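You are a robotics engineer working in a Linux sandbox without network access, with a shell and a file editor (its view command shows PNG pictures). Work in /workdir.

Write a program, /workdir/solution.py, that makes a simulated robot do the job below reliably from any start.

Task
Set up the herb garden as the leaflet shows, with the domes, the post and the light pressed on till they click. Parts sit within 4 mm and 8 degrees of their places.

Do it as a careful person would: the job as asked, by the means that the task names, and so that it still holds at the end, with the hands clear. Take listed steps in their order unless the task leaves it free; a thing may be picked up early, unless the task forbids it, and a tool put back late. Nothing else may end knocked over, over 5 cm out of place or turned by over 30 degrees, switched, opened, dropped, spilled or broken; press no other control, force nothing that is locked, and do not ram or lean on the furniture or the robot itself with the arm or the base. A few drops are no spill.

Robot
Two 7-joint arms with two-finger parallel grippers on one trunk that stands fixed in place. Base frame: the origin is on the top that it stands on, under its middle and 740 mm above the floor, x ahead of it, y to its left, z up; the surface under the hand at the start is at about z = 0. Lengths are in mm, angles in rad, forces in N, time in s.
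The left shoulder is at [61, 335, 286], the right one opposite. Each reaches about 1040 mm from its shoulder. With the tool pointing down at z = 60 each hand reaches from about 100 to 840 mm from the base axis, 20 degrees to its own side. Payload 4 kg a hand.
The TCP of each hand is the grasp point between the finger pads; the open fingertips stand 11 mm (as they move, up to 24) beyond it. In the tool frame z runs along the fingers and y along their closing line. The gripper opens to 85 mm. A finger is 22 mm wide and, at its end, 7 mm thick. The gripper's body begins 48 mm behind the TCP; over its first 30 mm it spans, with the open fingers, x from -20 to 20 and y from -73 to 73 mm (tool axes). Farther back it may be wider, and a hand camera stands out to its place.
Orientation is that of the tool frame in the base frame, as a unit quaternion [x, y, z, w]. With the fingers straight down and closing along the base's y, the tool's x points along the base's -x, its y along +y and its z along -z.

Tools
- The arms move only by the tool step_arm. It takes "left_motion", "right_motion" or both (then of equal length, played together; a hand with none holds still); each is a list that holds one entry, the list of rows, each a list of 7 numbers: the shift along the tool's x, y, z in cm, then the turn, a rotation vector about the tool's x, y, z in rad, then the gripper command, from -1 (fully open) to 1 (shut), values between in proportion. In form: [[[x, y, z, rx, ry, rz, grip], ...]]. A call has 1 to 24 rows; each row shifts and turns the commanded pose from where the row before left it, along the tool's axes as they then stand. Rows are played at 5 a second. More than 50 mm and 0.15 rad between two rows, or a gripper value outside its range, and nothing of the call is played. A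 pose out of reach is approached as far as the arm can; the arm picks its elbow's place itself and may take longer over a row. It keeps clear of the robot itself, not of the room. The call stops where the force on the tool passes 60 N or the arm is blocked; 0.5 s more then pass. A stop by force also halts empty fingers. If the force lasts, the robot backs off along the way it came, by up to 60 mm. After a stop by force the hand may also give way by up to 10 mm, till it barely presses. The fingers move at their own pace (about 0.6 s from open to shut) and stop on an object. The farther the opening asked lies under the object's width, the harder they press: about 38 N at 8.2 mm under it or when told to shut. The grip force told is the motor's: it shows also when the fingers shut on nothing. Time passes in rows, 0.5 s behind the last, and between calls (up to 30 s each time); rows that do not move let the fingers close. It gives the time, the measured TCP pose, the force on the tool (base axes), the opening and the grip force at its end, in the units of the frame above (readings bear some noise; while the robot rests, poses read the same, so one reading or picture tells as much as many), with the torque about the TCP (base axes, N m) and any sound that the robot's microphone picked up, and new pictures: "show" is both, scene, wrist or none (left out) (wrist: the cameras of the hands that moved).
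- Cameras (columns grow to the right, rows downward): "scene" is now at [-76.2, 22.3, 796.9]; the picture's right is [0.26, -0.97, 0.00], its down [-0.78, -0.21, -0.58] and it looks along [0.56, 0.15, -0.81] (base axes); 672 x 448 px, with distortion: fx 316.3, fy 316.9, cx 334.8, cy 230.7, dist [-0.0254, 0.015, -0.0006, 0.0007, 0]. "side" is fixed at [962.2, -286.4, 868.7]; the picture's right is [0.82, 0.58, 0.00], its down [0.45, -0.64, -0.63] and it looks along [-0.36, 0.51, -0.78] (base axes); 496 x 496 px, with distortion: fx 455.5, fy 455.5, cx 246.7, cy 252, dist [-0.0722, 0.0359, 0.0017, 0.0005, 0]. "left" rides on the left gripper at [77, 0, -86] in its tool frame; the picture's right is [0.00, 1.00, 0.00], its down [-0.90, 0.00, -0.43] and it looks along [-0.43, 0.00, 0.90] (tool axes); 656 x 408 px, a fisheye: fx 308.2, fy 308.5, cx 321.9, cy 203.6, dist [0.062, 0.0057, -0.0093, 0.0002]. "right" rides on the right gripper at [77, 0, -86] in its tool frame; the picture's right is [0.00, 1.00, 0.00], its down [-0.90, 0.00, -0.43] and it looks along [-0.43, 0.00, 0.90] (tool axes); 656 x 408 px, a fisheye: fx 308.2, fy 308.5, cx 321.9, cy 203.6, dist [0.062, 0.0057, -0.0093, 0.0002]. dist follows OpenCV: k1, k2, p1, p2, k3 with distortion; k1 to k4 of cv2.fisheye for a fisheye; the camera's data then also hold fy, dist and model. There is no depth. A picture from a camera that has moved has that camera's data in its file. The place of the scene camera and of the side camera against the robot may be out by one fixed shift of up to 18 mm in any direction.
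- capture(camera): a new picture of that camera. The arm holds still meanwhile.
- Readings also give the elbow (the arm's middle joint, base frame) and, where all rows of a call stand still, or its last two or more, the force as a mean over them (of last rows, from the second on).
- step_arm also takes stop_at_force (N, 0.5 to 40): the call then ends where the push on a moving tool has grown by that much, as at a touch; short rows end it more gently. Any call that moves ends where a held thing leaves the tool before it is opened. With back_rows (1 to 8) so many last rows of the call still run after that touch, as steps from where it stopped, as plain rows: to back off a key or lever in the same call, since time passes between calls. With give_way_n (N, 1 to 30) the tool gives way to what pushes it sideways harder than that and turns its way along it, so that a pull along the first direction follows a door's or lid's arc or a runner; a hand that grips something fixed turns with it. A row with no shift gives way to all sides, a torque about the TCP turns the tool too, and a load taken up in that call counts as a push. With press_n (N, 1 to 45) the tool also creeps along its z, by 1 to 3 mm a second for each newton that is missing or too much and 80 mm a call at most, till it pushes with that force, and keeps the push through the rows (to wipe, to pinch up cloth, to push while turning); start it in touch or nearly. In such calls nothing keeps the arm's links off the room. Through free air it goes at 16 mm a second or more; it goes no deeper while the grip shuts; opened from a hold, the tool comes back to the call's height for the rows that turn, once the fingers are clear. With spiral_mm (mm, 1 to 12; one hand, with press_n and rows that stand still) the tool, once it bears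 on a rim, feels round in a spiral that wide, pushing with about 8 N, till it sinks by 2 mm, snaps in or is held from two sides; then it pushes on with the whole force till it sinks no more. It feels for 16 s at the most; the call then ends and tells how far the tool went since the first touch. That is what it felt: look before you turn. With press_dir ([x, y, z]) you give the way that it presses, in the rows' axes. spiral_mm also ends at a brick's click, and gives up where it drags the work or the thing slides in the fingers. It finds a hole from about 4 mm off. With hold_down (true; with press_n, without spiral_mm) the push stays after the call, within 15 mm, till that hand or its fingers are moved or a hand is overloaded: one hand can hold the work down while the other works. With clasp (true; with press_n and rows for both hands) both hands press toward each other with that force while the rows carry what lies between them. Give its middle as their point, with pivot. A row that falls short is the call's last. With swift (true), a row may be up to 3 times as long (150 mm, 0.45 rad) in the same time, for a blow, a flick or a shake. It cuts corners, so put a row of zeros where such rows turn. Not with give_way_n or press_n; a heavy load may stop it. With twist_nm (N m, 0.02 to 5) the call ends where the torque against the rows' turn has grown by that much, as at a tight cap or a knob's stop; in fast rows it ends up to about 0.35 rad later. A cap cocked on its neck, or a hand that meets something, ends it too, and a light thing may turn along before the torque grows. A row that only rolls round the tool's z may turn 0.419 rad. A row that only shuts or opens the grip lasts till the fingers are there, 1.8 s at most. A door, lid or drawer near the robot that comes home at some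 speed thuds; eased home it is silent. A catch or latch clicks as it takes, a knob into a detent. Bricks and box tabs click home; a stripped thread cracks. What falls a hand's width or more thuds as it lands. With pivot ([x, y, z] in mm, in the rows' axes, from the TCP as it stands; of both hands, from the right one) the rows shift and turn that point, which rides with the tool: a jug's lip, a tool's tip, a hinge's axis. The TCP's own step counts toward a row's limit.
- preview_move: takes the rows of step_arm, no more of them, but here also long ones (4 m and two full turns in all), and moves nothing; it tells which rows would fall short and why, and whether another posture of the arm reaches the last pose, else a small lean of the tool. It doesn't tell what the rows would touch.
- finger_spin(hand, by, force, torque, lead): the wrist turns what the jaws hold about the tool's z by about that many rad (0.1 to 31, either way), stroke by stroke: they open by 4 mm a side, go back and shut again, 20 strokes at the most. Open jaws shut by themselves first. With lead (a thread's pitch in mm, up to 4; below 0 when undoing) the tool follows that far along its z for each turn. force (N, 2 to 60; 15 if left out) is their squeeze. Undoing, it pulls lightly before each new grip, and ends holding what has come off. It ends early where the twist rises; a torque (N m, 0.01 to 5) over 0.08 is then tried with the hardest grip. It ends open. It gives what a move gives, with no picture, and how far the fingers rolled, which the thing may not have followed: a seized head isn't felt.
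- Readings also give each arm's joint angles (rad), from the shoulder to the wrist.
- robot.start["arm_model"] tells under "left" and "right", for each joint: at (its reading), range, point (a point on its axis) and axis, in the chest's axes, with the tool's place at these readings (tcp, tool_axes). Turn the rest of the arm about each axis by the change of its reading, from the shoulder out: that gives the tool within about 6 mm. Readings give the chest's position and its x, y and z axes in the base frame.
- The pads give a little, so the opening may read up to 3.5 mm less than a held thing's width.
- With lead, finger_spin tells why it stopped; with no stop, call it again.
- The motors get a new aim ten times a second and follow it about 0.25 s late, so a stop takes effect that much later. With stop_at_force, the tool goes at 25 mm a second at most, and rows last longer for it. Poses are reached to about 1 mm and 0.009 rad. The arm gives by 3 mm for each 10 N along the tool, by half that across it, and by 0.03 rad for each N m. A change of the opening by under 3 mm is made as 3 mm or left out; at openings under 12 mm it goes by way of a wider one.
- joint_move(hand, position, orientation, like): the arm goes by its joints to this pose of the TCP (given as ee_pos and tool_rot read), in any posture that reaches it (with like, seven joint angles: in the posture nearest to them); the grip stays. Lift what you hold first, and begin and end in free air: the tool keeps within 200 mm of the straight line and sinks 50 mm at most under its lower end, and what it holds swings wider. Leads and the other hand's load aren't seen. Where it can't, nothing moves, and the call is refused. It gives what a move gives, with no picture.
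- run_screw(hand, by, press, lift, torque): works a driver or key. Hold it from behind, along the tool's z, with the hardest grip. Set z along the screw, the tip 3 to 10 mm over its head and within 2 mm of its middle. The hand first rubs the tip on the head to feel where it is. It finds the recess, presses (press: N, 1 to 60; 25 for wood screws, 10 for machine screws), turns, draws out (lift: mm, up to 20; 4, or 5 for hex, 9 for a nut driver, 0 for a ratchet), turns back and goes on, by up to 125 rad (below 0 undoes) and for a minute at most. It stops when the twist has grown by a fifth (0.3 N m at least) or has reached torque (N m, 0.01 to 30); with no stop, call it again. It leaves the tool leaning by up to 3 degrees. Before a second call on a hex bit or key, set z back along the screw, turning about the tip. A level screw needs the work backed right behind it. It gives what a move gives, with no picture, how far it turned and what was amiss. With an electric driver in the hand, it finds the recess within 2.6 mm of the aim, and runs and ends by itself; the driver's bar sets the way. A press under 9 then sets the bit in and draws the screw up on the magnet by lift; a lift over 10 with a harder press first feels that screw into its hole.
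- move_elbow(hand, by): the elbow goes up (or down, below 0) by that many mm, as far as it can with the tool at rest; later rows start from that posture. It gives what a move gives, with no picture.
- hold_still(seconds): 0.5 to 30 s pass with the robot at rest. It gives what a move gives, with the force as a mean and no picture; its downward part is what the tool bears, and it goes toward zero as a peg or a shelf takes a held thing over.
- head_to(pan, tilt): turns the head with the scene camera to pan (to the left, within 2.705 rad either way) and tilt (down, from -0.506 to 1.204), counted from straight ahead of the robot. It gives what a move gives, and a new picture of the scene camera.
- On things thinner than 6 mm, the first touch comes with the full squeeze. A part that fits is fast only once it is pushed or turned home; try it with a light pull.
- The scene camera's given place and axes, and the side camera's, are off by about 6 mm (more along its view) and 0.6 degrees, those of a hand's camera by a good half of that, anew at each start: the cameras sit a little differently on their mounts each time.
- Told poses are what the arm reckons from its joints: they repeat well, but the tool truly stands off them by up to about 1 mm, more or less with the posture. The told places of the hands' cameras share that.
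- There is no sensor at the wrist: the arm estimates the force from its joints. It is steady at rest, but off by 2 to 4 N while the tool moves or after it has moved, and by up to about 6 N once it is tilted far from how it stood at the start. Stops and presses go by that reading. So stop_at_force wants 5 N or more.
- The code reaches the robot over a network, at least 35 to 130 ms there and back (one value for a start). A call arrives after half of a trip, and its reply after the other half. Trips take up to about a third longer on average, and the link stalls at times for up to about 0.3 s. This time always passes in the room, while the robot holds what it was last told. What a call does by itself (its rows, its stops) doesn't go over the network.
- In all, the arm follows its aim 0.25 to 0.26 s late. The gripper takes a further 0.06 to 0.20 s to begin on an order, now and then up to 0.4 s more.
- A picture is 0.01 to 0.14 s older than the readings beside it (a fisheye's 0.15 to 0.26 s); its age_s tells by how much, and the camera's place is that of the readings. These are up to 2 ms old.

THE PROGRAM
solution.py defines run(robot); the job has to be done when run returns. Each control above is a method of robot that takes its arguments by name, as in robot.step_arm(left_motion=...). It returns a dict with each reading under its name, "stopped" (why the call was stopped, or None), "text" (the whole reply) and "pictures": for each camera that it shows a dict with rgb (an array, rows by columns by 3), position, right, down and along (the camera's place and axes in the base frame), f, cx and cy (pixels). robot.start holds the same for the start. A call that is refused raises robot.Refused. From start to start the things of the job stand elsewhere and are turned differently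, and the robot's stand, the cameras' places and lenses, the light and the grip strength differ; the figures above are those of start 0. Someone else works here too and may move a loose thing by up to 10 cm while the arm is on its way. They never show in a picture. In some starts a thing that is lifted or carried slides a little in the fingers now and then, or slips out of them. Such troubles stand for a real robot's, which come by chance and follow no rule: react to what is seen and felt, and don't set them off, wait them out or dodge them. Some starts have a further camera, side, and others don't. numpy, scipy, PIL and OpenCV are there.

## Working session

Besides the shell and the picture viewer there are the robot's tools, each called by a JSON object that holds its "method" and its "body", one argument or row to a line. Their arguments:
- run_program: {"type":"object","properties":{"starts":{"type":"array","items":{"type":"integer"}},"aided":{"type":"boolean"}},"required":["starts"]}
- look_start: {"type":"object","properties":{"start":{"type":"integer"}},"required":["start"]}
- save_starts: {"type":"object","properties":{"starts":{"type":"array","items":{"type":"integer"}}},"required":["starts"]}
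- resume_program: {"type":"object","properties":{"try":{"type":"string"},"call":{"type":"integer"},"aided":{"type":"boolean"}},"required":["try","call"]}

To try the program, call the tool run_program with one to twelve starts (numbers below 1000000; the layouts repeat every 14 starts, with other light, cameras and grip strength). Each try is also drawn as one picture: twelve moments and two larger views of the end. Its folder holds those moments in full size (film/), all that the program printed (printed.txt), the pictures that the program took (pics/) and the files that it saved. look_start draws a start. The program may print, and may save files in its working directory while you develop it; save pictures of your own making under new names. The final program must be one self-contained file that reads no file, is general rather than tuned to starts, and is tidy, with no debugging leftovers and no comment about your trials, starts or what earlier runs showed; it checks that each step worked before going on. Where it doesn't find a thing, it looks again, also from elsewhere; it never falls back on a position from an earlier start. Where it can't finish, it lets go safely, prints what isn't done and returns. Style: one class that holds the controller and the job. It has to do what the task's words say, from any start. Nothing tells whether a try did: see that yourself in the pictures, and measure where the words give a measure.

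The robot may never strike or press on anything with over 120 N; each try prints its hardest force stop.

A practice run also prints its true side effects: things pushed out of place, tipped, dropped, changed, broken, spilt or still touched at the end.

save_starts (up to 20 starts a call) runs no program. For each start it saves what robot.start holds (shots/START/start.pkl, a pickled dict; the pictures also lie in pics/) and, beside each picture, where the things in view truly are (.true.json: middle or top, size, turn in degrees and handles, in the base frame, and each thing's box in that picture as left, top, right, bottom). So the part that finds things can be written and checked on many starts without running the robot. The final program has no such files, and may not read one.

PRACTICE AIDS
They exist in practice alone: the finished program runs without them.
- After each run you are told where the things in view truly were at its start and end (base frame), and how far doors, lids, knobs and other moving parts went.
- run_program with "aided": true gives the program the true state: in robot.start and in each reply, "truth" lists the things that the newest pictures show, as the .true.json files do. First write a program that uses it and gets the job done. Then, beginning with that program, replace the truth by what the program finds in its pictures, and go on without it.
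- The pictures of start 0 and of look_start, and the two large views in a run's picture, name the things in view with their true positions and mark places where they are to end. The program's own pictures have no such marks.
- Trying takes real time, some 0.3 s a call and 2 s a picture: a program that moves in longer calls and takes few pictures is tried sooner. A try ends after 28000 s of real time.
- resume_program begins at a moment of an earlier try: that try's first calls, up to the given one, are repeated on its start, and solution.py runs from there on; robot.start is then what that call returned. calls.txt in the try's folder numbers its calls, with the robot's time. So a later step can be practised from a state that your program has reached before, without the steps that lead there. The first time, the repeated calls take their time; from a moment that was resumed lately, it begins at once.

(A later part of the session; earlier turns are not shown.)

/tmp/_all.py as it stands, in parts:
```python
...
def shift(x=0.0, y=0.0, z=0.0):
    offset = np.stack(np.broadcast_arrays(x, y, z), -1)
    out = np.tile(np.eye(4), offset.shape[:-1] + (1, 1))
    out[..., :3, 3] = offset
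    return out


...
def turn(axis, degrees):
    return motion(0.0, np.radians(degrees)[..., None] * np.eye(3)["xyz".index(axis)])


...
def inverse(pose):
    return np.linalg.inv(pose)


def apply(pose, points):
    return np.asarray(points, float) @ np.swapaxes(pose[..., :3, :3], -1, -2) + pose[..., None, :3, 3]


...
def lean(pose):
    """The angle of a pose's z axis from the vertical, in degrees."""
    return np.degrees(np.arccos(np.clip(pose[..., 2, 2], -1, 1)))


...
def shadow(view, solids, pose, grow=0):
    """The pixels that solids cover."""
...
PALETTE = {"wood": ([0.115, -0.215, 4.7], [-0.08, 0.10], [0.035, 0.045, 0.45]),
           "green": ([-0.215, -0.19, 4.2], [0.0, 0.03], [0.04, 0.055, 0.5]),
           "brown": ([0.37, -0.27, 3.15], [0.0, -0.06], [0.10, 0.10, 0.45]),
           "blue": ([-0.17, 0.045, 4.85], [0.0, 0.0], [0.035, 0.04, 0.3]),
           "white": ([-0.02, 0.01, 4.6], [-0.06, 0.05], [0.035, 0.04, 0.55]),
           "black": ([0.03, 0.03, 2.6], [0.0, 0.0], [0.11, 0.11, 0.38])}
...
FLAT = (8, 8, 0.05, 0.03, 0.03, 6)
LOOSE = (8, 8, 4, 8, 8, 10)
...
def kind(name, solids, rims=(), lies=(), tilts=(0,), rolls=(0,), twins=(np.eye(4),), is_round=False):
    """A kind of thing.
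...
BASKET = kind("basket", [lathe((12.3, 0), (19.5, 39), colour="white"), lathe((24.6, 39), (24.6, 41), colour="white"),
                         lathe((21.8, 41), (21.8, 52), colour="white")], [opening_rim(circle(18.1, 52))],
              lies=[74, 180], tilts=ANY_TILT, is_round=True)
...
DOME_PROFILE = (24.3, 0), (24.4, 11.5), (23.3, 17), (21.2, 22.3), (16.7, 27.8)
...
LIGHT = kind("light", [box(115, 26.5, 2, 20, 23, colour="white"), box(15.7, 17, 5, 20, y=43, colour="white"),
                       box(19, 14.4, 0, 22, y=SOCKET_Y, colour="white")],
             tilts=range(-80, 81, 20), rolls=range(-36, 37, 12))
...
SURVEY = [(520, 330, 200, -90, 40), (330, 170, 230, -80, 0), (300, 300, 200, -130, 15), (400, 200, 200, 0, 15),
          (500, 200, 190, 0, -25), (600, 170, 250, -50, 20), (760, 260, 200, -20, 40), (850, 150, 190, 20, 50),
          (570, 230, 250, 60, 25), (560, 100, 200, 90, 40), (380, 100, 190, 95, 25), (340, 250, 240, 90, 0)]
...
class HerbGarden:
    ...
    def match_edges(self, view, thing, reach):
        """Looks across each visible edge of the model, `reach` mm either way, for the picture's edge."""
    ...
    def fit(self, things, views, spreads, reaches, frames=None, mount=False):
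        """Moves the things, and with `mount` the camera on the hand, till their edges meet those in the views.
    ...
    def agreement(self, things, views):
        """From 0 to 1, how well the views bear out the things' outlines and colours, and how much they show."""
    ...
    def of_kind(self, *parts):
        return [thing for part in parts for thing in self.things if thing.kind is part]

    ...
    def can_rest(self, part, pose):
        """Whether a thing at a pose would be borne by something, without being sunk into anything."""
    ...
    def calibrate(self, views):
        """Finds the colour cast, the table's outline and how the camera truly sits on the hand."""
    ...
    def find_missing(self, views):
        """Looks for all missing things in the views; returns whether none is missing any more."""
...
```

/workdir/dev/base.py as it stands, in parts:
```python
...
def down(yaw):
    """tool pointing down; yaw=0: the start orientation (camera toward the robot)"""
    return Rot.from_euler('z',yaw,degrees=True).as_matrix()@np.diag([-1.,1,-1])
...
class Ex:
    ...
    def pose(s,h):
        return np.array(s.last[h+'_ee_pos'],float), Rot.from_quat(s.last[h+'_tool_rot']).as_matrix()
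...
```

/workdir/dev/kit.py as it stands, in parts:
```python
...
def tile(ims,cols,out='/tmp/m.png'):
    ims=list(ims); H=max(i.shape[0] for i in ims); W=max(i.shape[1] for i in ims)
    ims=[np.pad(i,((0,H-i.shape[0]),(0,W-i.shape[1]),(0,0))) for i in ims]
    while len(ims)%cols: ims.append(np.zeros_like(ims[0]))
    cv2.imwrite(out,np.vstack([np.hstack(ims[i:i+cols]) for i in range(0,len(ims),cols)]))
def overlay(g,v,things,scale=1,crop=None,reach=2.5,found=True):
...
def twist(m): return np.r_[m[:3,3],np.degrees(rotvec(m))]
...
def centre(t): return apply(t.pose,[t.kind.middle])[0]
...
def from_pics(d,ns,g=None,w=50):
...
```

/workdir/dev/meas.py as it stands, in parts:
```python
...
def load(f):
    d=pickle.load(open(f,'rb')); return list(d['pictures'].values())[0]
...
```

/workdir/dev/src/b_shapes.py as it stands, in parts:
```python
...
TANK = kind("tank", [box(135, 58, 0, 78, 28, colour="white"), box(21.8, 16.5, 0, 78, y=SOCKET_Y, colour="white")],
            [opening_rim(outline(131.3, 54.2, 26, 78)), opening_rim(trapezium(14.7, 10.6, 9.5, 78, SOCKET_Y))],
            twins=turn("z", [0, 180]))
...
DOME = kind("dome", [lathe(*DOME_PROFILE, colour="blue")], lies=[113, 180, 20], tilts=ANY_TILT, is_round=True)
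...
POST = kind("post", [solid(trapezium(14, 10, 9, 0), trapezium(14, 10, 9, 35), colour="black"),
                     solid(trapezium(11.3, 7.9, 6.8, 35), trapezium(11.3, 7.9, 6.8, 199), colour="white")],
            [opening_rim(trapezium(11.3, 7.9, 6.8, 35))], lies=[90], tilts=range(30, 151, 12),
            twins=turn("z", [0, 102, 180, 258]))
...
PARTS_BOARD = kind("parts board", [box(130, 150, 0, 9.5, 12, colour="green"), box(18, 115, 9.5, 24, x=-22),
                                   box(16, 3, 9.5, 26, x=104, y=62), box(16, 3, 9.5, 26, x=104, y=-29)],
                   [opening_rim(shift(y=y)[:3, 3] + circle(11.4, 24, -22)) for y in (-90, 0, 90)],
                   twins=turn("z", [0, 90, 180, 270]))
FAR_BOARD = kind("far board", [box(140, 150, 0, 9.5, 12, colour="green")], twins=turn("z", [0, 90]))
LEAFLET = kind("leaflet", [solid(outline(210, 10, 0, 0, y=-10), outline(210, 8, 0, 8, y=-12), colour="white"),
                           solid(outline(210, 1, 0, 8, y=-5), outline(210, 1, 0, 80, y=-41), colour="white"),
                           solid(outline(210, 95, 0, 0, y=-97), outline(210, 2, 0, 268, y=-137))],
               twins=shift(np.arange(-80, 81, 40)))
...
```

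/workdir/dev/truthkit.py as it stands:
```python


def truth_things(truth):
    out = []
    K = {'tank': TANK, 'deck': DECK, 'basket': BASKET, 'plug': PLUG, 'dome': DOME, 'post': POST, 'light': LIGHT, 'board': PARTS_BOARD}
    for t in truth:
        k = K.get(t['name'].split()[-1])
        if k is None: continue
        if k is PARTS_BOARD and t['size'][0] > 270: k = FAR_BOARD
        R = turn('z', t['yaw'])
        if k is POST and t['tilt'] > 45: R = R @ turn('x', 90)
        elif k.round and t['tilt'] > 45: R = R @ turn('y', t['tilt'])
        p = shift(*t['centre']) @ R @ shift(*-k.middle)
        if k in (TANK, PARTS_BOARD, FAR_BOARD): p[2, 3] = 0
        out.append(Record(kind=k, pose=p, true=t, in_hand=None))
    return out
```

View /tmp/m.png

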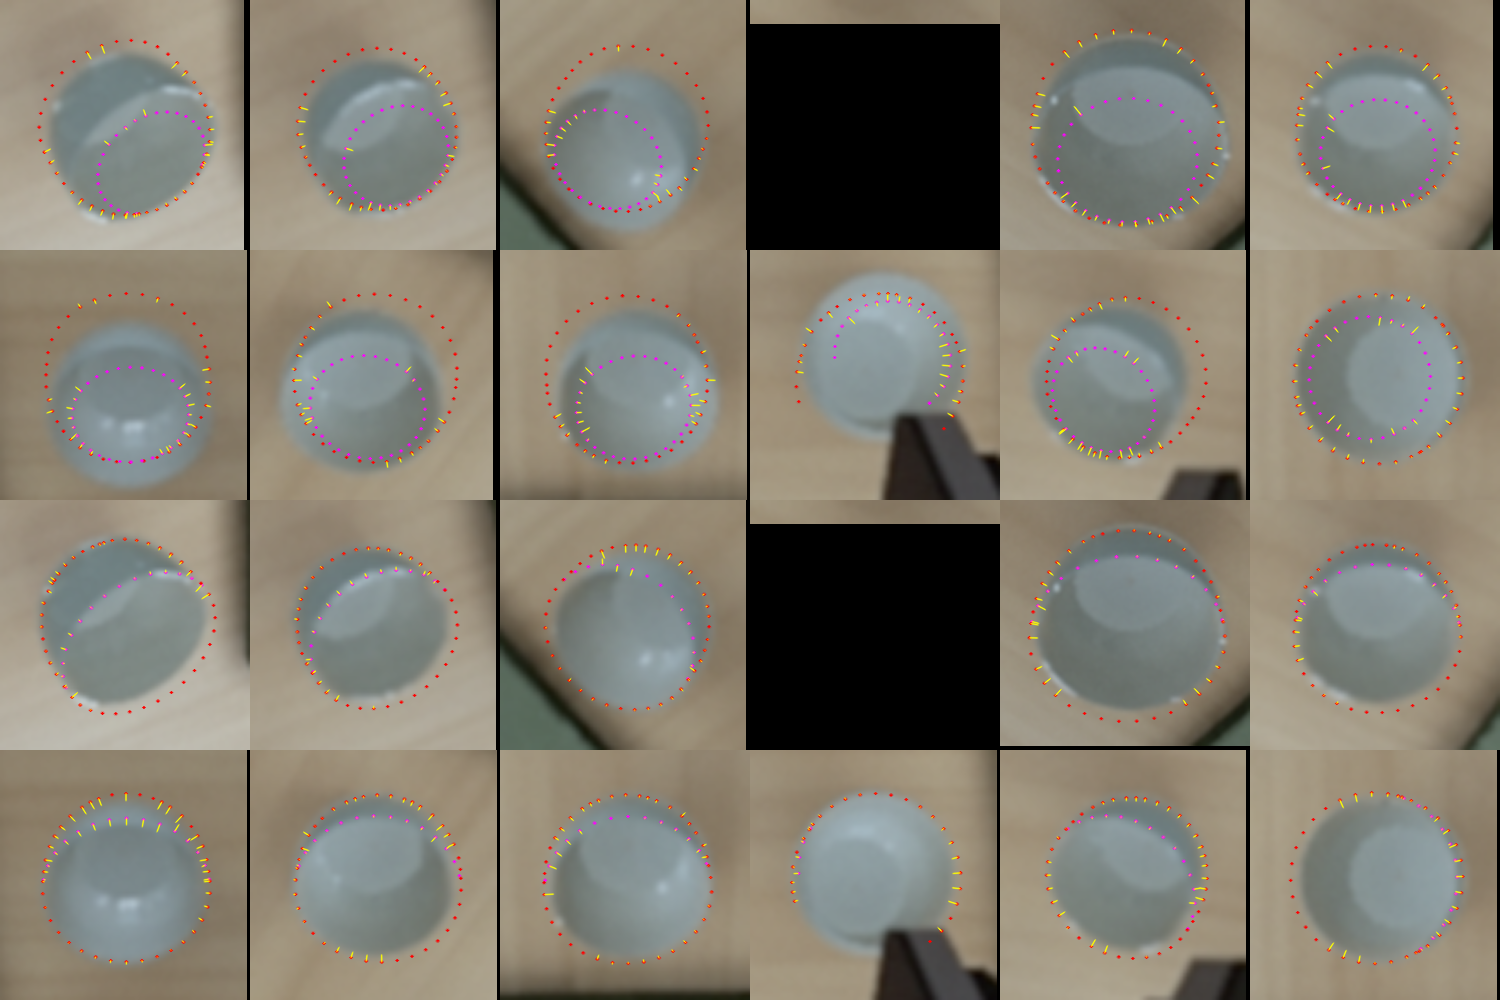

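```bash
cd /workdir; sed -n 1,175p dev/src/b_shapes.py; cat > dev/t42.py <<'E'
exec(open('/workdir/dev/kit.py').read())
d='/workdir/runs/050_start153'
g,_=from_pics(d,[])
g.gain,g.mount,g.table,poses=pickle.load(open('/tmp/g153.pkl','rb')); g.calibrated=True
for t,p in zip(g.things,poses):
    if t.kind in (TANK,PARTS_BOARD,FAR_BOARD,POST,LEAFLET): t.pose=p
_,W=from_pics(d,[409,413,417,424,431,434,438,441,446,449,456],g,50)
t=g.of_kind(DOME)[0]; R=[]
for tilt in (113,135,157,180):
  for h in range(0,360,45):
    t.pose=shift(443,273,15)@turn('z',h)@turn('x',tilt)@shift(*-DOME.middle)
    g.fit([t],W,[LOOSE],(10,6,3,2)); R.append((g.agreement([t],W)[0],t.pose,tilt,h))
R.sort(key=lambda r:-r[0])
for a,p,tilt,h in R[:12]:
    t.pose=p; print(tilt,h,'%.2f'%a,centre(t),lean(p),p[:3,2],g.can_rest(DOME,p),apply(p,DOME.skin)[:,2].min())
t.pose=R[0][1]
tile([overlay(g,v,[t],250,[t]) for v in W],6)
E
python dev/t42.py | head -40
```

```text
# ---------------------------------------------------------------- the things

BOARD_TOP = 10.0
DECK_TOP = 82.0
SOCKET_Y = 73.5
HOLES = (-85.0, 0.0, 85.0)
RIB_X = 43.0


def visible_edges(solids, rims):
    """The edge points of the coloured solids and of the rims, without those that lie within another solid."""
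    groups = [(rim, "", np.ones(len(rim.points), bool)) for rim in rims]
    for body in solids:
        if body.colour:
            gaps = [distance(other, body.edges.points, 1.0) for other in solids if other is not body]
            groups.append((body.edges, body.colour, np.min(gaps + [np.ones(len(body.edges.points))], 0) > 0.3))
    merged = Record(**{name: np.vstack([np.empty((0, 3))] + [getattr(edges, name)[kept] for edges, _, kept in groups])
                       for name in ("points", "along", "first", "second")})
    merged.colour = np.array([colour for _, colour, kept in groups for _ in range(kept.sum())], str)
    merged.sharp = (merged.colour == "") | ((merged.first * merged.second).sum(1) < 0.7)
    return merged


def kind(name, solids, rims=(), lies=(), tilts=(0,), rolls=(0,), twins=(np.eye(4),), is_round=False):
    """A kind of thing.

    It is found and set down upright, or else turned about its x axis by one of `lies`. After a fall it may be turned
    by any of the `tilts` about x and `rolls` about y. `twins` are moves that hardly show.
    """
    corners = np.vstack([body.corners for body in solids])
    middle = (corners.min(0) + corners.max(0)) / 2

    def resting(about_x, about_y=(0,)):
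        ways = [turn("x", tilt) @ turn("y", roll) @ shift(*-middle) for tilt in about_x for roll in about_y]
        return [shift(z=-apply(way, corners)[:, 2].min()) @ way for way in ways]

    return Record(name=name, solids=solids, edges=visible_edges(solids, rims), corners=corners, middle=middle,
                  radius=np.linalg.norm(corners - middle, axis=1).max(), skin=skin(solids, 7.0), round=is_round,
                  rests=resting((0, *lies)), tumbles=resting(tilts, rolls), twins=twins, grips=[], button=None)


ANY_TILT = range(0, 181, 20)
TANK = kind("tank", [box(135, 58, 0, 78, 28, colour="white"), box(21.8, 16.5, 0, 78, y=SOCKET_Y, colour="white")],
            [opening_rim(outline(131.3, 54.2, 26, 78)), opening_rim(trapezium(14.7, 10.6, 9.5, 78, SOCKET_Y))],
            twins=turn("z", [0, 180]))
DECK = kind("deck", [box(134.8, 58, 5.5, 10, 28, colour="black"), box(130, 53, 0, 5.5, 24, colour="black"),
                     box(2.5, 17, 10, 23, x=RIB_X), box(2.5, 17, 10, 23, x=-RIB_X)],
            [opening_rim(circle(19.7, 10, x)) for x in HOLES], tilts=range(-45, 46, 15), rolls=range(-24, 25, 12))
BASKET = kind("basket", [lathe((12.3, 0), (19.5, 39), colour="white"), lathe((24.6, 39), (24.6, 41), colour="white"),
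                         lathe((21.8, 41), (21.8, 52), colour="white")], [opening_rim(circle(18.1, 52))],
              lies=[74, 180], tilts=ANY_TILT, is_round=True)
PLUG = kind("plug", [lathe((8, 0), (14.3, 40), (14.3, 56), colour="brown")], lies=[82, 180],
            tilts=ANY_TILT, is_round=True)
DOME_PROFILE = (24.3, 0), (24.4, 11.5), (23.3, 17), (21.2, 22.3), (16.7, 27.8)
DOME = kind("dome", [lathe(*DOME_PROFILE, colour="blue")], lies=[113, 180, 20], tilts=ANY_TILT, is_round=True)
# A basket with its plug inside and its dome clicked on.
POD = kind("pod", BASKET.solids[:2] + [lathe((24.3, 41), *((r, z + 43) for r, z in DOME_PROFILE[1:]), colour="blue")],
           lies=[74, 90], tilts=ANY_TILT, is_round=True)
POST = kind("post", [solid(trapezium(14, 10, 9, 0), trapezium(14, 10, 9, 35), colour="black"),
                     solid(trapezium(11.3, 7.9, 6.8, 35), trapezium(11.3, 7.9, 6.8, 199), colour="white")],
            [opening_rim(trapezium(11.3, 7.9, 6.8, 35))], lies=[90], tilts=range(30, 151, 12),
            twins=turn("z", [0, 102, 180, 258]))
LIGHT = kind("light", [box(115, 26.5, 2, 20, 23, colour="white"), box(15.7, 17, 5, 20, y=43, colour="white"),
                       box(19, 14.4, 0, 22, y=SOCKET_Y, colour="white")],
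             tilts=range(-80, 81, 20), rolls=range(-36, 37, 12))
PARTS_BOARD = kind("parts board", [box(130, 150, 0, 9.5, 12, colour="green"), box(18, 115, 9.5, 24, x=-22),
                                   box(16, 3, 9.5, 26, x=104, y=62), box(16, 3, 9.5, 26, x=104, y=-29)],
                   [opening_rim(shift(y=y)[:3, 3] + circle(11.4, 24, -22)) for y in (-90, 0, 90)],
                   twins=turn("z", [0, 90, 180, 270]))
FAR_BOARD = kind("far board", [box(140, 150, 0, 9.5, 12, colour="green")], twins=turn("z", [0, 90]))

LEAFLET = kind("leaflet", [solid(outline(210, 10, 0, 0, y=-10), outline(210, 8, 0, 8, y=-12), colour="white"),
                           solid(outline(210, 1, 0, 8, y=-5), outline(210, 1, 0, 80, y=-41), colour="white"),
                           solid(outline(210, 95, 0, 0, y=-97), outline(210, 2, 0, 268, y=-137))],
               twins=shift(np.arange(-80, 81, 40)))

SCENERY = (PARTS_BOARD, FAR_BOARD, LEAFLET)

# Room that the left hand leaves to its own arm's foot and to the head's mast.
TRUNK = kind("trunk", [box(50, 50, 0, 340, 50, x=60, y=332), box(60, 60, 0, 900, 60, x=-25)])
# Room that is left free round a part for the hand to get at it.
ELBOW_ROOM = kind("elbow room", [box(110, 110, 0, 100, 110)])


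# ---------------------------------------------------------------- gripping and fitting

def grip_family(point, headings, pitches, width, depth, squeeze, play, cost=0.0, fits=True, aside=0.0, skew=0.0,
                roll=0.0):
    """Grips that close on a point of a thing, `depth` behind the fingertips.

    The jaws come `play` wider than the thing and shut to `squeeze` under its width. With `aside`, a pitched
    finger meets the point that much nearer to its lower corner. With `skew` they come turned by that angle and
    straighten the thing as they shut. A `roll` of 90 degrees has them close along the thing's z axis. `fits` tells
    whether the grips serve to fit the thing.
    """
    def tool(heading, pitch):
        return (shift(*point) @ turn("z", heading) @ turn("x", roll) @ pointing(0, 0, 0, 0, pitch)
                @ shift(x=aside * np.sign(pitch), z=depth - fingertip(width)))

    return [Record(tool=tool(heading + skew, pitch), hold=tool(heading, pitch), width=width,
                   wide=min(width + play, 85.0), shut=max(width - squeeze, 0.0), cost=cost + min(abs(pitch), 80) / 12,
                   fits=fits)
            for heading in headings for pitch in pitches]


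def both_ways(*angles):
    return [sign * angle for angle in angles for sign in (1, -1)]


def low_grips(x, y, headings, pitches, width, floor, **options):
    """Grips on a low thing whose fingers end just over the floor, however they are pitched."""
    return [grip for pitch in pitches for grip in
            grip_family((x, y, floor + 11 * abs(np.sin(np.radians(pitch)))), headings, [pitch], width, 0.0, **options)]


AROUND = range(0, 360, 15)
DECK.grips = [grip for x in (RIB_X, -RIB_X) for grip in
              low_grips(x, 0, (90, 270), [0] + both_ways(8, 16, 24), 5.0, 12.0, squeeze=5, play=26)]
UPTURNED = both_ways(*range(90, 180, 15)) + [180]
BASKET.grips = (grip_family((0, 0, 48.5), AROUND, [0, 10, -10], 43.5, 4.0, 5, 22)
                + grip_family((0, 0, 48.5), AROUND, both_ways(*range(20, 81, 10)), 49.0, 9.0, 6, 18, 1.0)
                + grip_family((0, 0, 37), AROUND, UPTURNED, 49.0, 7.0, 6, 18, fits=False))
POD.grips = (grip_family((0, 0, 48.5), AROUND, [0, 10, -10], 49.0, 4.0, 6, 18)
             + [grip for grip in BASKET.grips if grip.width == 49.0])
PLUG.grips = (grip_family((0, 0, 49), AROUND, [0] + both_ways(*range(10, 81, 10)), 29.0, 6.5, 5, 20)
              + grip_family((0, 0, 43), AROUND, UPTURNED, 29.0, 5.0, 5, 20, fits=False)
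              + grip_family((0, 0, 12), AROUND, UPTURNED[-5:], 22.0, 6.0, 6, 20, 5.0, fits=False)
              + [grip for roll in (90, -90) for grip in
                 grip_family((0, 0, 28), AROUND, [0], 56.0, 4.5, 5, 16, 10.0, fits=False, roll=roll)])
DOME.grips = (grip_family((0, 0, 2.5), AROUND, [0], 48.0, 0.0, 9, 18)
              + grip_family((0, 0, 4.0), AROUND, both_ways(10), 48.0, 0.0, 9, 18, 1.0)
              + [grip for pitch in (20, 30, 40) for grip in
                 grip_family((0, 0, 2 + 5 * np.sin(np.radians(pitch))), AROUND, both_ways(pitch), 48.0, 0.0, 9, 18,
                             pitch / 10, aside=6.0)]
              + grip_family((0, 0, 13), AROUND, both_ways(50, 60, 70), 48.0, 6.0, 9, 18, 12.0)
              + grip_family((0, 0, 10), AROUND, both_ways(75) + UPTURNED, 48.0, 7.0, 9, 18, fits=False))
POST.grips = (grip_family((0, 0, 188), (0, 180), [0] + both_ways(10, 20, 30), 14.0, 14.0, 14, 26)
              + [grip for z, depth in product((20, 55, 95, 115, 140, 185), (9.5, 5.5, 3.5))
                 for heading, width in (((90, 28), (0, 18)) if z < 35 else ((90, 24), (0, 14)))
                 for grip in grip_family((0, 0, z), (heading, heading + 180),
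                                         both_ways(70, 80, 90) if z > 90 else both_ways(90, 100, 110), width, depth,
                                         width, 24, 9.5 - depth + abs(z - 95) / 5 + 15 * (z < 90), False)])
LIGHT.grips = (low_grips(0, SOCKET_Y, (90, 270), [0] + both_ways(10, 20, 30), 38.0, 4.0, squeeze=38, play=24)
               + [grip for skew in (0, 12, -12, 24, -24) for x, y, heading, width in
                  ((0, SOCKET_Y, 90, 38.0), (0, 46, 90, 30.0), (42, 0, 0, 54.0), (-42, 0, 0, 54.0),
                   (70, 0, 0, 54.0), (-70, 0, 0, 54.0))
                  for grip in low_grips(x, y, (heading, heading + 180), (0, 25, 40, 50, 56, 61), width, 2.5,
                                        squeeze=width, play=26 + abs(skew), fits=False, skew=skew,
                                        cost=abs(skew) / 3 + np.hypot(x, y - 10) / 20)])


def goes_in(part, lead, entry, inside, ledge=0, push=0, button=None, foot=(0, 0, 0)):
    """Tells how a part goes into its seat.

    It is brought `lead` above the seat. From `entry` down a rim can catch its `foot`, and under `inside` it is surely
    in. What surrounds the seat reaches up to `ledge` on the part. A `push` in N sets it, and a part that clicks can
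    also be pressed home on its `button`.
    """
    vars(part).update(lead=lead, entry=entry, inside=inside, ledge=ledge, push=push, button=button, foot=np.array(foot))


goes_in(DECK, 35, 6, 3.5, push=8)
goes_in(BASKET, 60, 39, 5, ledge=39)
goes_in(POD, 60, 39, 5, ledge=39)
goes_in(PLUG, 70, 49, 5, ledge=49)
goes_in(DOME, 40, 9, 4, ledge=-1, push=22, button=(0, 0, 28.5))
goes_in(POST, 55, 28, 16, push=30, button=(0, 0, 199))
goes_in(LIGHT, 40, 17, 12.5, push=34, button=(0, SOCKET_Y, 22), foot=(0, SOCKET_Y, 0))

APPROACH = 55.0
LIFT = 45.0
REGRIP_COST = 20.0
PARKED = pointing(470, 420, 400, -45)
157 0 0.48 [441.7  272.86  15.08] 173.047450807785 [-0.03 -0.12 -0.99] False -0.7431813478828069
157 45 0.48 [443.81 274.01  17.67] 165.13659304783707 [ 0.22 -0.14 -0.97] False -0.04386155642711387
180 90 0.48 [442.39 275.07  17.23] 177.2303363436189 [-0.02  0.05 -1.  ] False 2.5471711180848082
180 45 0.48 [442.39 275.07  17.23] 177.23033634361875 [-0.02  0.05 -1.  ] False 2.5471711180850996
180 0 0.48 [442.39 275.07  17.23] 177.23033634361693 [-0.02  0.05 -1.  ] False 2.5471711180841403
180 180 0.48 [442.39 275.07  17.23] 177.23033634361798 [-0.02  0.05 -1.  ] False 2.5471711180850285
180 135 0.48 [442.39 275.07  17.23] 177.23033634361994 [-0.02  0.05 -1.  ] False 2.5471711180845276
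180 270 0.48 [442.39 275.07  17.23] 177.2303363436189 [-0.02  0.05 -1.  ] False 2.547171118085142
180 315 0.48 [442.39 275.07  17.23] 177.23033634361929 [-0.02  0.05 -1.  ] False 2.547171118084613
180 225 0.48 [442.39 275.07  17.23] 177.23033634361929 [-0.02  0.05 -1.  ] False 2.547171118085398
157 315 0.47 [440.91 273.88  16.95] 166.6674937832239 [-0.2  -0.11 -0.97] False -0.4441875851002912
113 0 0.47 [442.03 269.12  20.11] 109.24106487240196 [-0.01 -0.94 -0.33] False -2.659132555732281
```

View /tmp/m.png

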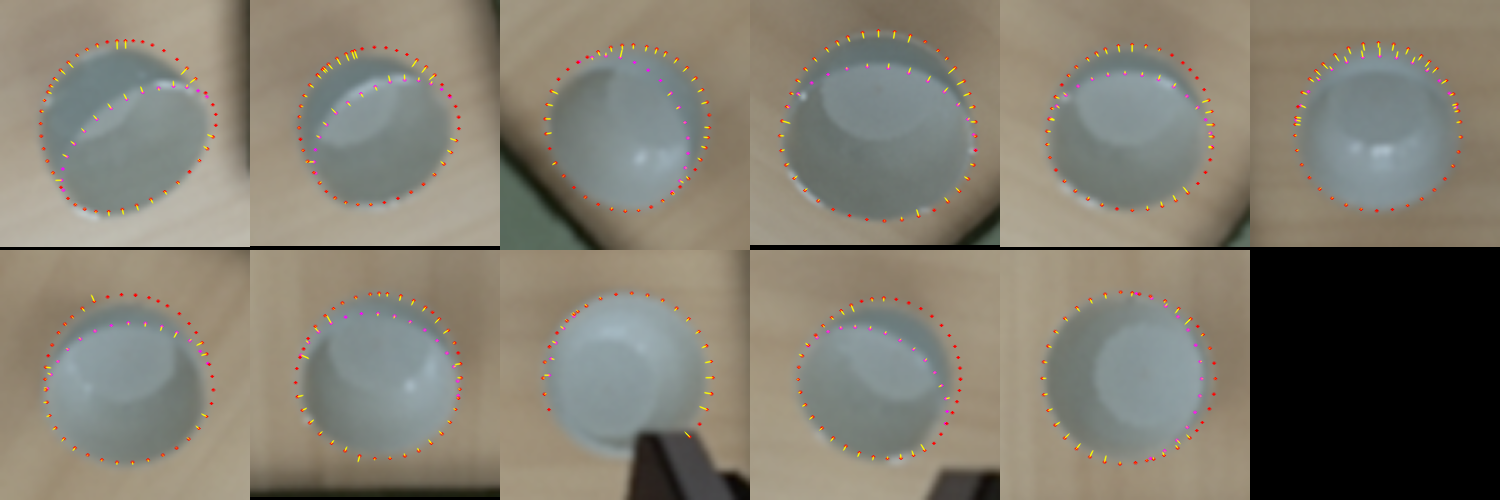

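```bash
cd /workdir; cat > dev/t43.py <<'E'
exec(open('/workdir/dev/kit.py').read())
d='/workdir/runs/050_start153'
ns=sorted(int(os.path.basename(f)[:3]) for f in glob.glob(d+'/pics/*_left.png'))[1:]
g,V=from_pics(d,ns[:len(SURVEY)],w=85)
g.calibrate(V); g.find_missing(V)
g.fit(g.things, V, [FLAT if lean(thing.pose) < 0.5 else LOOSE for thing in g.things],(3, 2, 2), mount=True)
print(twist(g.mount))
for t in g.of_kind(DOME): print(centre(t),lean(t.pose),g.agreement([t],V))
pickle.dump((g.gain,g.mount,g.table,[t.pose for t in g.things]),open('/tmp/g153.pkl','wb'))
E
python dev/t43.py; python dev/t42.py | head
```

```text
[-0.16  2.56 -3.4   0.59  0.01 -0.1 ]
[219.65 157.94  23.91] 0.0006416050726600399 (np.float64(0.8323816383200193), np.float64(162.1188641622308))
[191.02  34.09  21.18] 24.461677611405268 (np.float64(0.8285542491015866), np.float64(75.9448308538756))
[153.99 355.6   20.61] 17.991781685752624 (np.float64(0.720106240377872), np.float64(109.92923319398483))
157 0 0.50 [441.48 273.19  15.71] 171.04430718193882 [-0.05 -0.15 -0.99] False -0.6340639820012548
157 45 0.49 [443.61 274.17  17.85] 165.70274138669254 [ 0.22 -0.12 -0.97] False 0.3032210522569656
180 0 0.49 [442.56 275.07  17.51] 177.15088559150777 [-0.01  0.05 -1.  ] False 2.7900409500430747
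180 135 0.49 [442.56 275.07  17.51] 177.1508855915066 [-0.01  0.05 -1.  ] False 2.7900409500435153
180 90 0.49 [442.56 275.07  17.51] 177.150885591507 [-0.01  0.05 -1.  ] False 2.7900409500429717
180 45 0.49 [442.56 275.07  17.51] 177.1508855915079 [-0.01  0.05 -1.  ] False 2.7900409500427372
180 180 0.49 [442.56 275.07  17.51] 177.15088559150803 [-0.01  0.05 -1.  ] False 2.7900409500436254
180 270 0.49 [442.56 275.07  17.51] 177.150885591507 [-0.01  0.05 -1.  ] False 2.812939575577701
180 315 0.49 [442.56 275.07  17.51] 177.1508855915084 [-0.01  0.05 -1.  ] False 2.790040950043128
180 225 0.49 [442.56 275.07  17.51] 177.15088559150803 [-0.01  0.05 -1.  ] False 2.790040950043114
```

View /tmp/m.png

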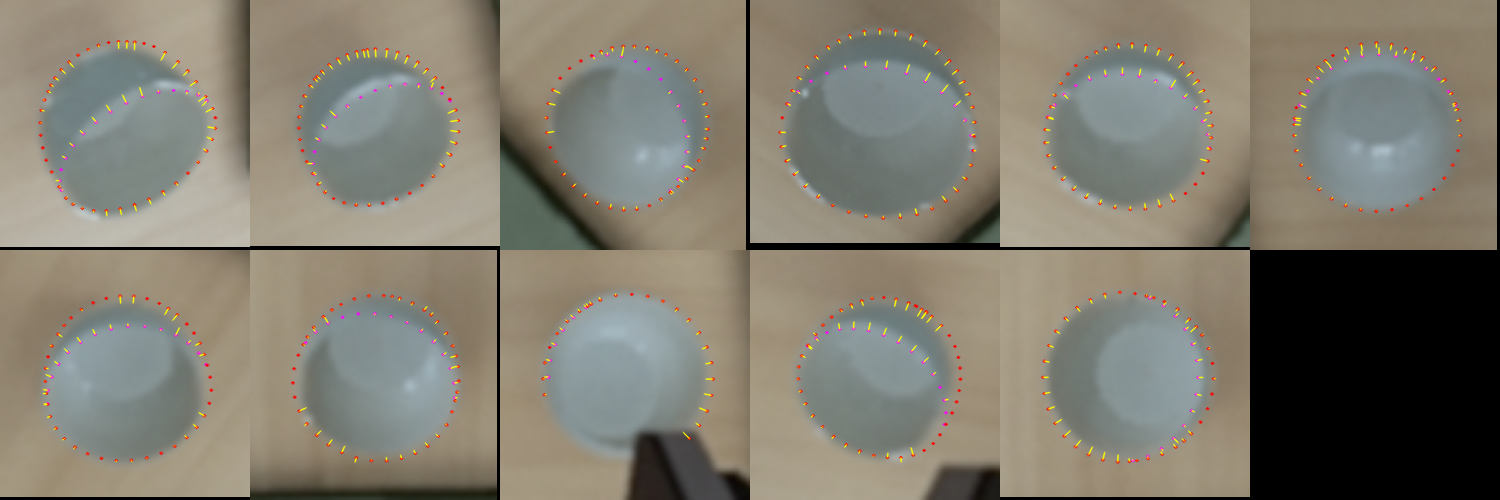

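```bash
cd /workdir; cat > dev/t44.py <<'E'
exec(open('/workdir/dev/kit.py').read())
d='/workdir/runs/050_start153'
g,_=from_pics(d,[])
g.gain,g.mount,g.table,poses=pickle.load(open('/tmp/g153.pkl','rb')); g.calibrated=True
for t,p in zip(g.things,poses):
    if t.kind in (TANK,PARTS_BOARD,FAR_BOARD,POST,LEAFLET): t.pose=p
ns=sorted(int(os.path.basename(f)[:3]) for f in glob.glob(d+'/pics/*_left.png')); ns=[n for n in ns if n>=401]
_,W=from_pics(d,ns,g,50)
t=g.of_kind(DOME)[0]; R=[]
t.pose=shift(443,273,14.5)@turn('x',180)@shift(*-DOME.middle)
W=[v for v in W if g.agreement([t],[v])[1]>8]
print([v.n for v in W])
ims=[]
for v in W[:24]:
    im=overlay(g,v,[t],250,[t],found=False); cv2.putText(im,str(v.n),(5,20),0,.6,(0,255,255),1); ims.append(im)
tile(ims,6)
E
python dev/t44.py
```

```text
[401, 409, 413, 417, 424, 431, 434, 438, 441, 446, 449, 452, 456, 459, 462, 472, 475, 478, 481, 487, 491, 497, 501, 505, 508, 515, 518, 521, 529, 535, 539]
```

View /tmp/m.png

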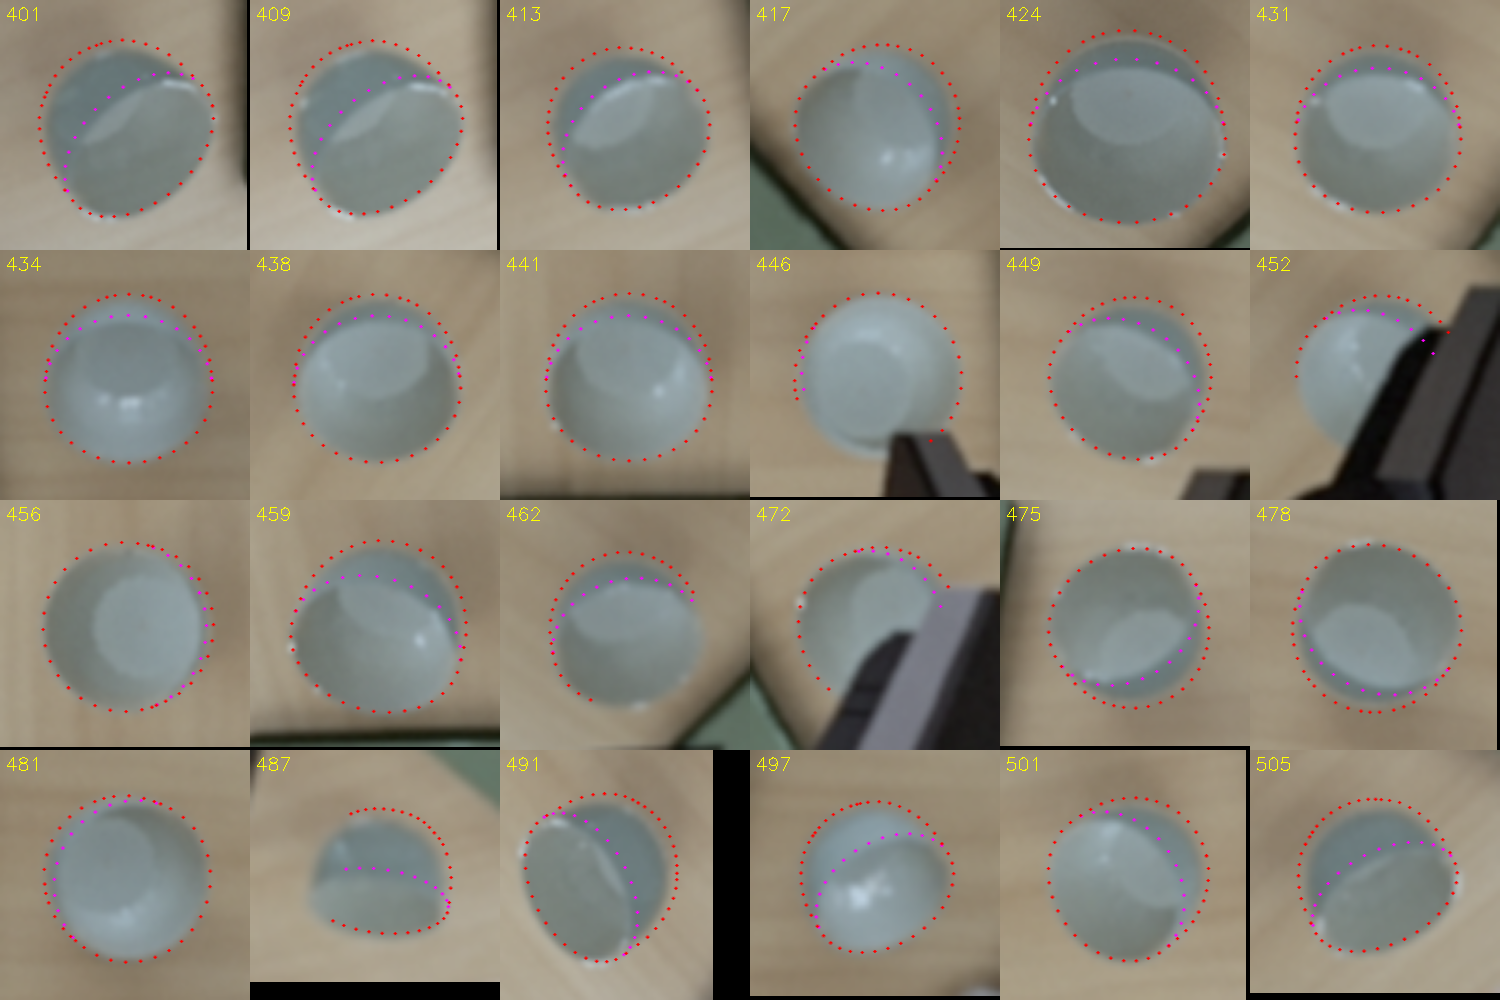

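```bash
cd /workdir; cat > dev/t45.py <<'E'
exec(open('/workdir/dev/kit.py').read())
import matplotlib; matplotlib.use('Agg')
E
python -c "import matplotlib" ; cat > dev/t45.py <<'E'
exec(open('/workdir/dev/kit.py').read())
d='/workdir/runs/050_start153'
g,_=from_pics(d,[])
g.gain,g.mount,g.table,poses=pickle.load(open('/tmp/g153.pkl','rb')); g.calibrated=True
for t,p in zip(g.things,poses):
    if t.kind in (TANK,PARTS_BOARD,FAR_BOARD,POST,LEAFLET): t.pose=p
alln=sorted(int(os.path.basename(f)[:3]) for f in glob.glob(d+'/pics/*_left.png'))[1:]
t=g.of_kind(DOME)[0]
def support(g,t,W,reach=4):
    out=[]
    for v in W:
        f=g.match_edges(v,t,reach)
        if not f: continue
        k=(f.strength>.2)&f.outline
        s=np.linalg.norm(f.pull,axis=1); n=f.pull/s[:,None]
        n=n@t.pose[:3,:3]; p=apply(inverse(t.pose),f.points)
        out.append(np.c_[n,(n*p).sum(1)+f.offset/s,s][k])
    return np.vstack(out)
_,W=from_pics(d,[n for n in alln if n>=401],g,50)
t.pose=shift(443,273,0)@turn('x',180)@shift(z=-30)
t.pose=shift(443,273,0)@turn('x',180)@shift(z=-28.8)
A=support(g,t,W); A[:,3]+=1.2*A[:,2]
_,W=from_pics(d,[n for n in alln if n<330],g,85)
t.pose=shift(219.65,157.94,10)
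B=support(g,t,W)
model=lambda e,P=DOME_PROFILE: np.max([r*np.cos(e)+z*np.sin(e) for r,z in P],0)
for name,S in (('down(H=30)',A),('up(z0=10)',B)):
    e=np.arcsin(S[:,2]); r=S[:,3]-model(e)
    bins=np.digitize(np.degrees(e),np.arange(-90,91,10))
    X=np.c_[S[:,:2],np.eye(20)[bins]]; w=np.ones(len(r))
    for _ in range(5):
        c=np.linalg.lstsq(X*w[:,None],r*w,rcond=None)[0]; w=1/np.sqrt(1+((r-X@c)/.5)**2)
    print(name,'xy',c[:2])
    for b in range(20):
        k=bins==b
        if k.sum()>5: print('  el %4.0f n %4d model %.1f res %.2f sd %.2f'%(np.degrees(e[k]).mean(),k.sum(),model(e[k]).mean(),c[2+b],1.5*np.median(np.abs(r-X@c)[k])))
E
python dev/t45.py
```

```text
down(H=30) xy [-0.12 -0.1 ]
  el  -63 n    6 model 11.0 res 0.19 sd 0.26
  el  -53 n   42 model 14.5 res -0.09 sd 0.38
  el  -44 n   65 model 17.4 res -0.66 sd 0.62
  el  -35 n  108 model 19.9 res -0.91 sd 0.60
  el  -25 n  103 model 22.1 res -1.12 sd 0.47
  el  -15 n   92 model 23.4 res -1.20 sd 0.36
  el   -2 n  191 model 24.2 res -1.14 sd 0.72
  el    5 n   87 model 25.3 res -1.47 sd 0.80
  el   14 n  153 model 26.6 res -1.38 sd 0.70
  el   24 n  154 model 28.4 res -1.73 sd 0.71
  el   36 n  104 model 30.2 res -1.86 sd 0.87
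  el   44 n   48 model 31.3 res -1.93 sd 0.69
  el   55 n    9 model 32.3 res -2.63 sd 0.65
up(z0=10) xy [0.76 0.22]
  el  -55 n   60 model 14.0 res -1.57 sd 0.42
  el  -45 n   99 model 17.2 res -1.26 sd 0.43
  el  -35 n   90 model 19.8 res -1.20 sd 0.53
  el  -25 n   77 model 22.0 res -0.86 sd 0.45
  el  -15 n   72 model 23.4 res -0.65 sd 0.36
  el   -2 n  199 model 24.3 res -0.30 sd 0.41
  el    5 n   54 model 25.3 res -0.36 sd 0.26
  el   13 n  117 model 26.5 res -0.15 sd 0.45
  el   24 n  141 model 28.3 res 0.18 sd 0.64
  el   38 n  162 model 30.4 res 0.59 sd 0.55
  el   46 n   91 model 31.5 res 0.84 sd 0.53
  el   55 n  110 model 32.3 res 0.86 sd 0.77
  el   64 n   75 model 32.2 res -0.54 sd 1.77
  el   72 n   10 model 31.6 res -0.57 sd 0.38Traceback (most recent call last):
  File "<string>", line 1, in <module>
    import matplotlib
ModuleNotFoundError: No module named 'matplotlib'
```

```bash
cd /workdir; cat > dev/t46.py <<'E'
exec(open('/workdir/dev/kit.py').read())
d='/workdir/runs/050_start153'
g,_=from_pics(d,[])
g.gain,g.mount,g.table,poses=pickle.load(open('/tmp/g153.pkl','rb')); g.calibrated=True
alln=sorted(int(os.path.basename(f)[:3]) for f in glob.glob(d+'/pics/*_left.png'))[1:]
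def chroma(W,solids,pose):
    out=[]
    for v in W:
        m=cv2.erode((shadow(v,solids,pose)>0).astype(np.uint8),np.ones((7,7),np.uint8))*(v.clear>.99)
        L=np.log(v.image[m>0]+6); out.append(np.c_[L[:,0]-L[:,1],L[:,2]-L[:,1],L[:,1]])
    return np.vstack(out)
_,W=from_pics(d,[n for n in alln if n>=401],g,50)
_,V=from_pics(d,alln[:12],g,85)
sets={'dome down':(chroma(W,DOME.solids,shift(443,273,0)@turn('x',180)@shift(z=-28.8)),(0,0,255))}
for t,p in zip(g.things,poses):
    if t.kind in (DOME,BASKET,LIGHT,TANK): 
        c=chroma(V,t.kind.solids,p); k=t.kind.name
        sets[k]=(np.vstack([sets[k][0],c]) if k in sets else c,{'dome':(255,128,0),'basket':(0,255,0),'light':(255,255,255),'tank':(0,255,255)}[k])
ims=[]
for k,(c,col) in sets.items():
    print(k,len(c),np.percentile(c,[5,25,50,75,95],axis=0).T.round(2).tolist())
    H=np.histogram2d(-c[:,1],c[:,0],bins=100,range=[[-.2,.3],[-.3,.2]])[0]; H=np.sqrt(H/H.max())
    im=cv2.resize((H[...,None]*col).astype(np.uint8),None,fx=3,fy=3,interpolation=0); cv2.putText(im,k,(5,20),0,.6,(255,255,255),1)
    for n,(m,_,s) in PALETTE.items(): cv2.ellipse(im,(int((m[0]+.3)*600),int((.2-m[1])*600)),(int(s[0]*600),int(s[1]*600)),0,0,360,(128,128,128))
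    ims.append(im)
tile(ims,5)
E
python dev/t46.py
```

```text
dome down 44000 [[-0.16, -0.13, -0.11, -0.1, -0.07], [-0.07, -0.03, 0.0, 0.02, 0.05], [4.54, 4.66, 4.76, 4.88, 5.0]]
tank 268509 [[-0.05, -0.03, -0.01, 0.01, 0.05], [-0.05, -0.01, 0.01, 0.03, 0.06], [3.61, 4.23, 4.54, 4.91, 5.15]]
light 35510 [[-0.05, -0.03, -0.03, -0.02, -0.02], [0.01, 0.03, 0.03, 0.03, 0.04], [4.49, 4.92, 4.95, 4.97, 5.05]]
basket 38216 [[-0.13, -0.05, -0.03, -0.0, 0.03], [-0.13, -0.03, 0.0, 0.03, 0.06], [3.52, 3.92, 4.25, 4.73, 5.12]]
dome 17594 [[-0.19, -0.18, -0.17, -0.14, -0.11], [-0.02, 0.02, 0.04, 0.05, 0.07], [4.51, 4.7, 4.82, 4.94, 5.07]]
```

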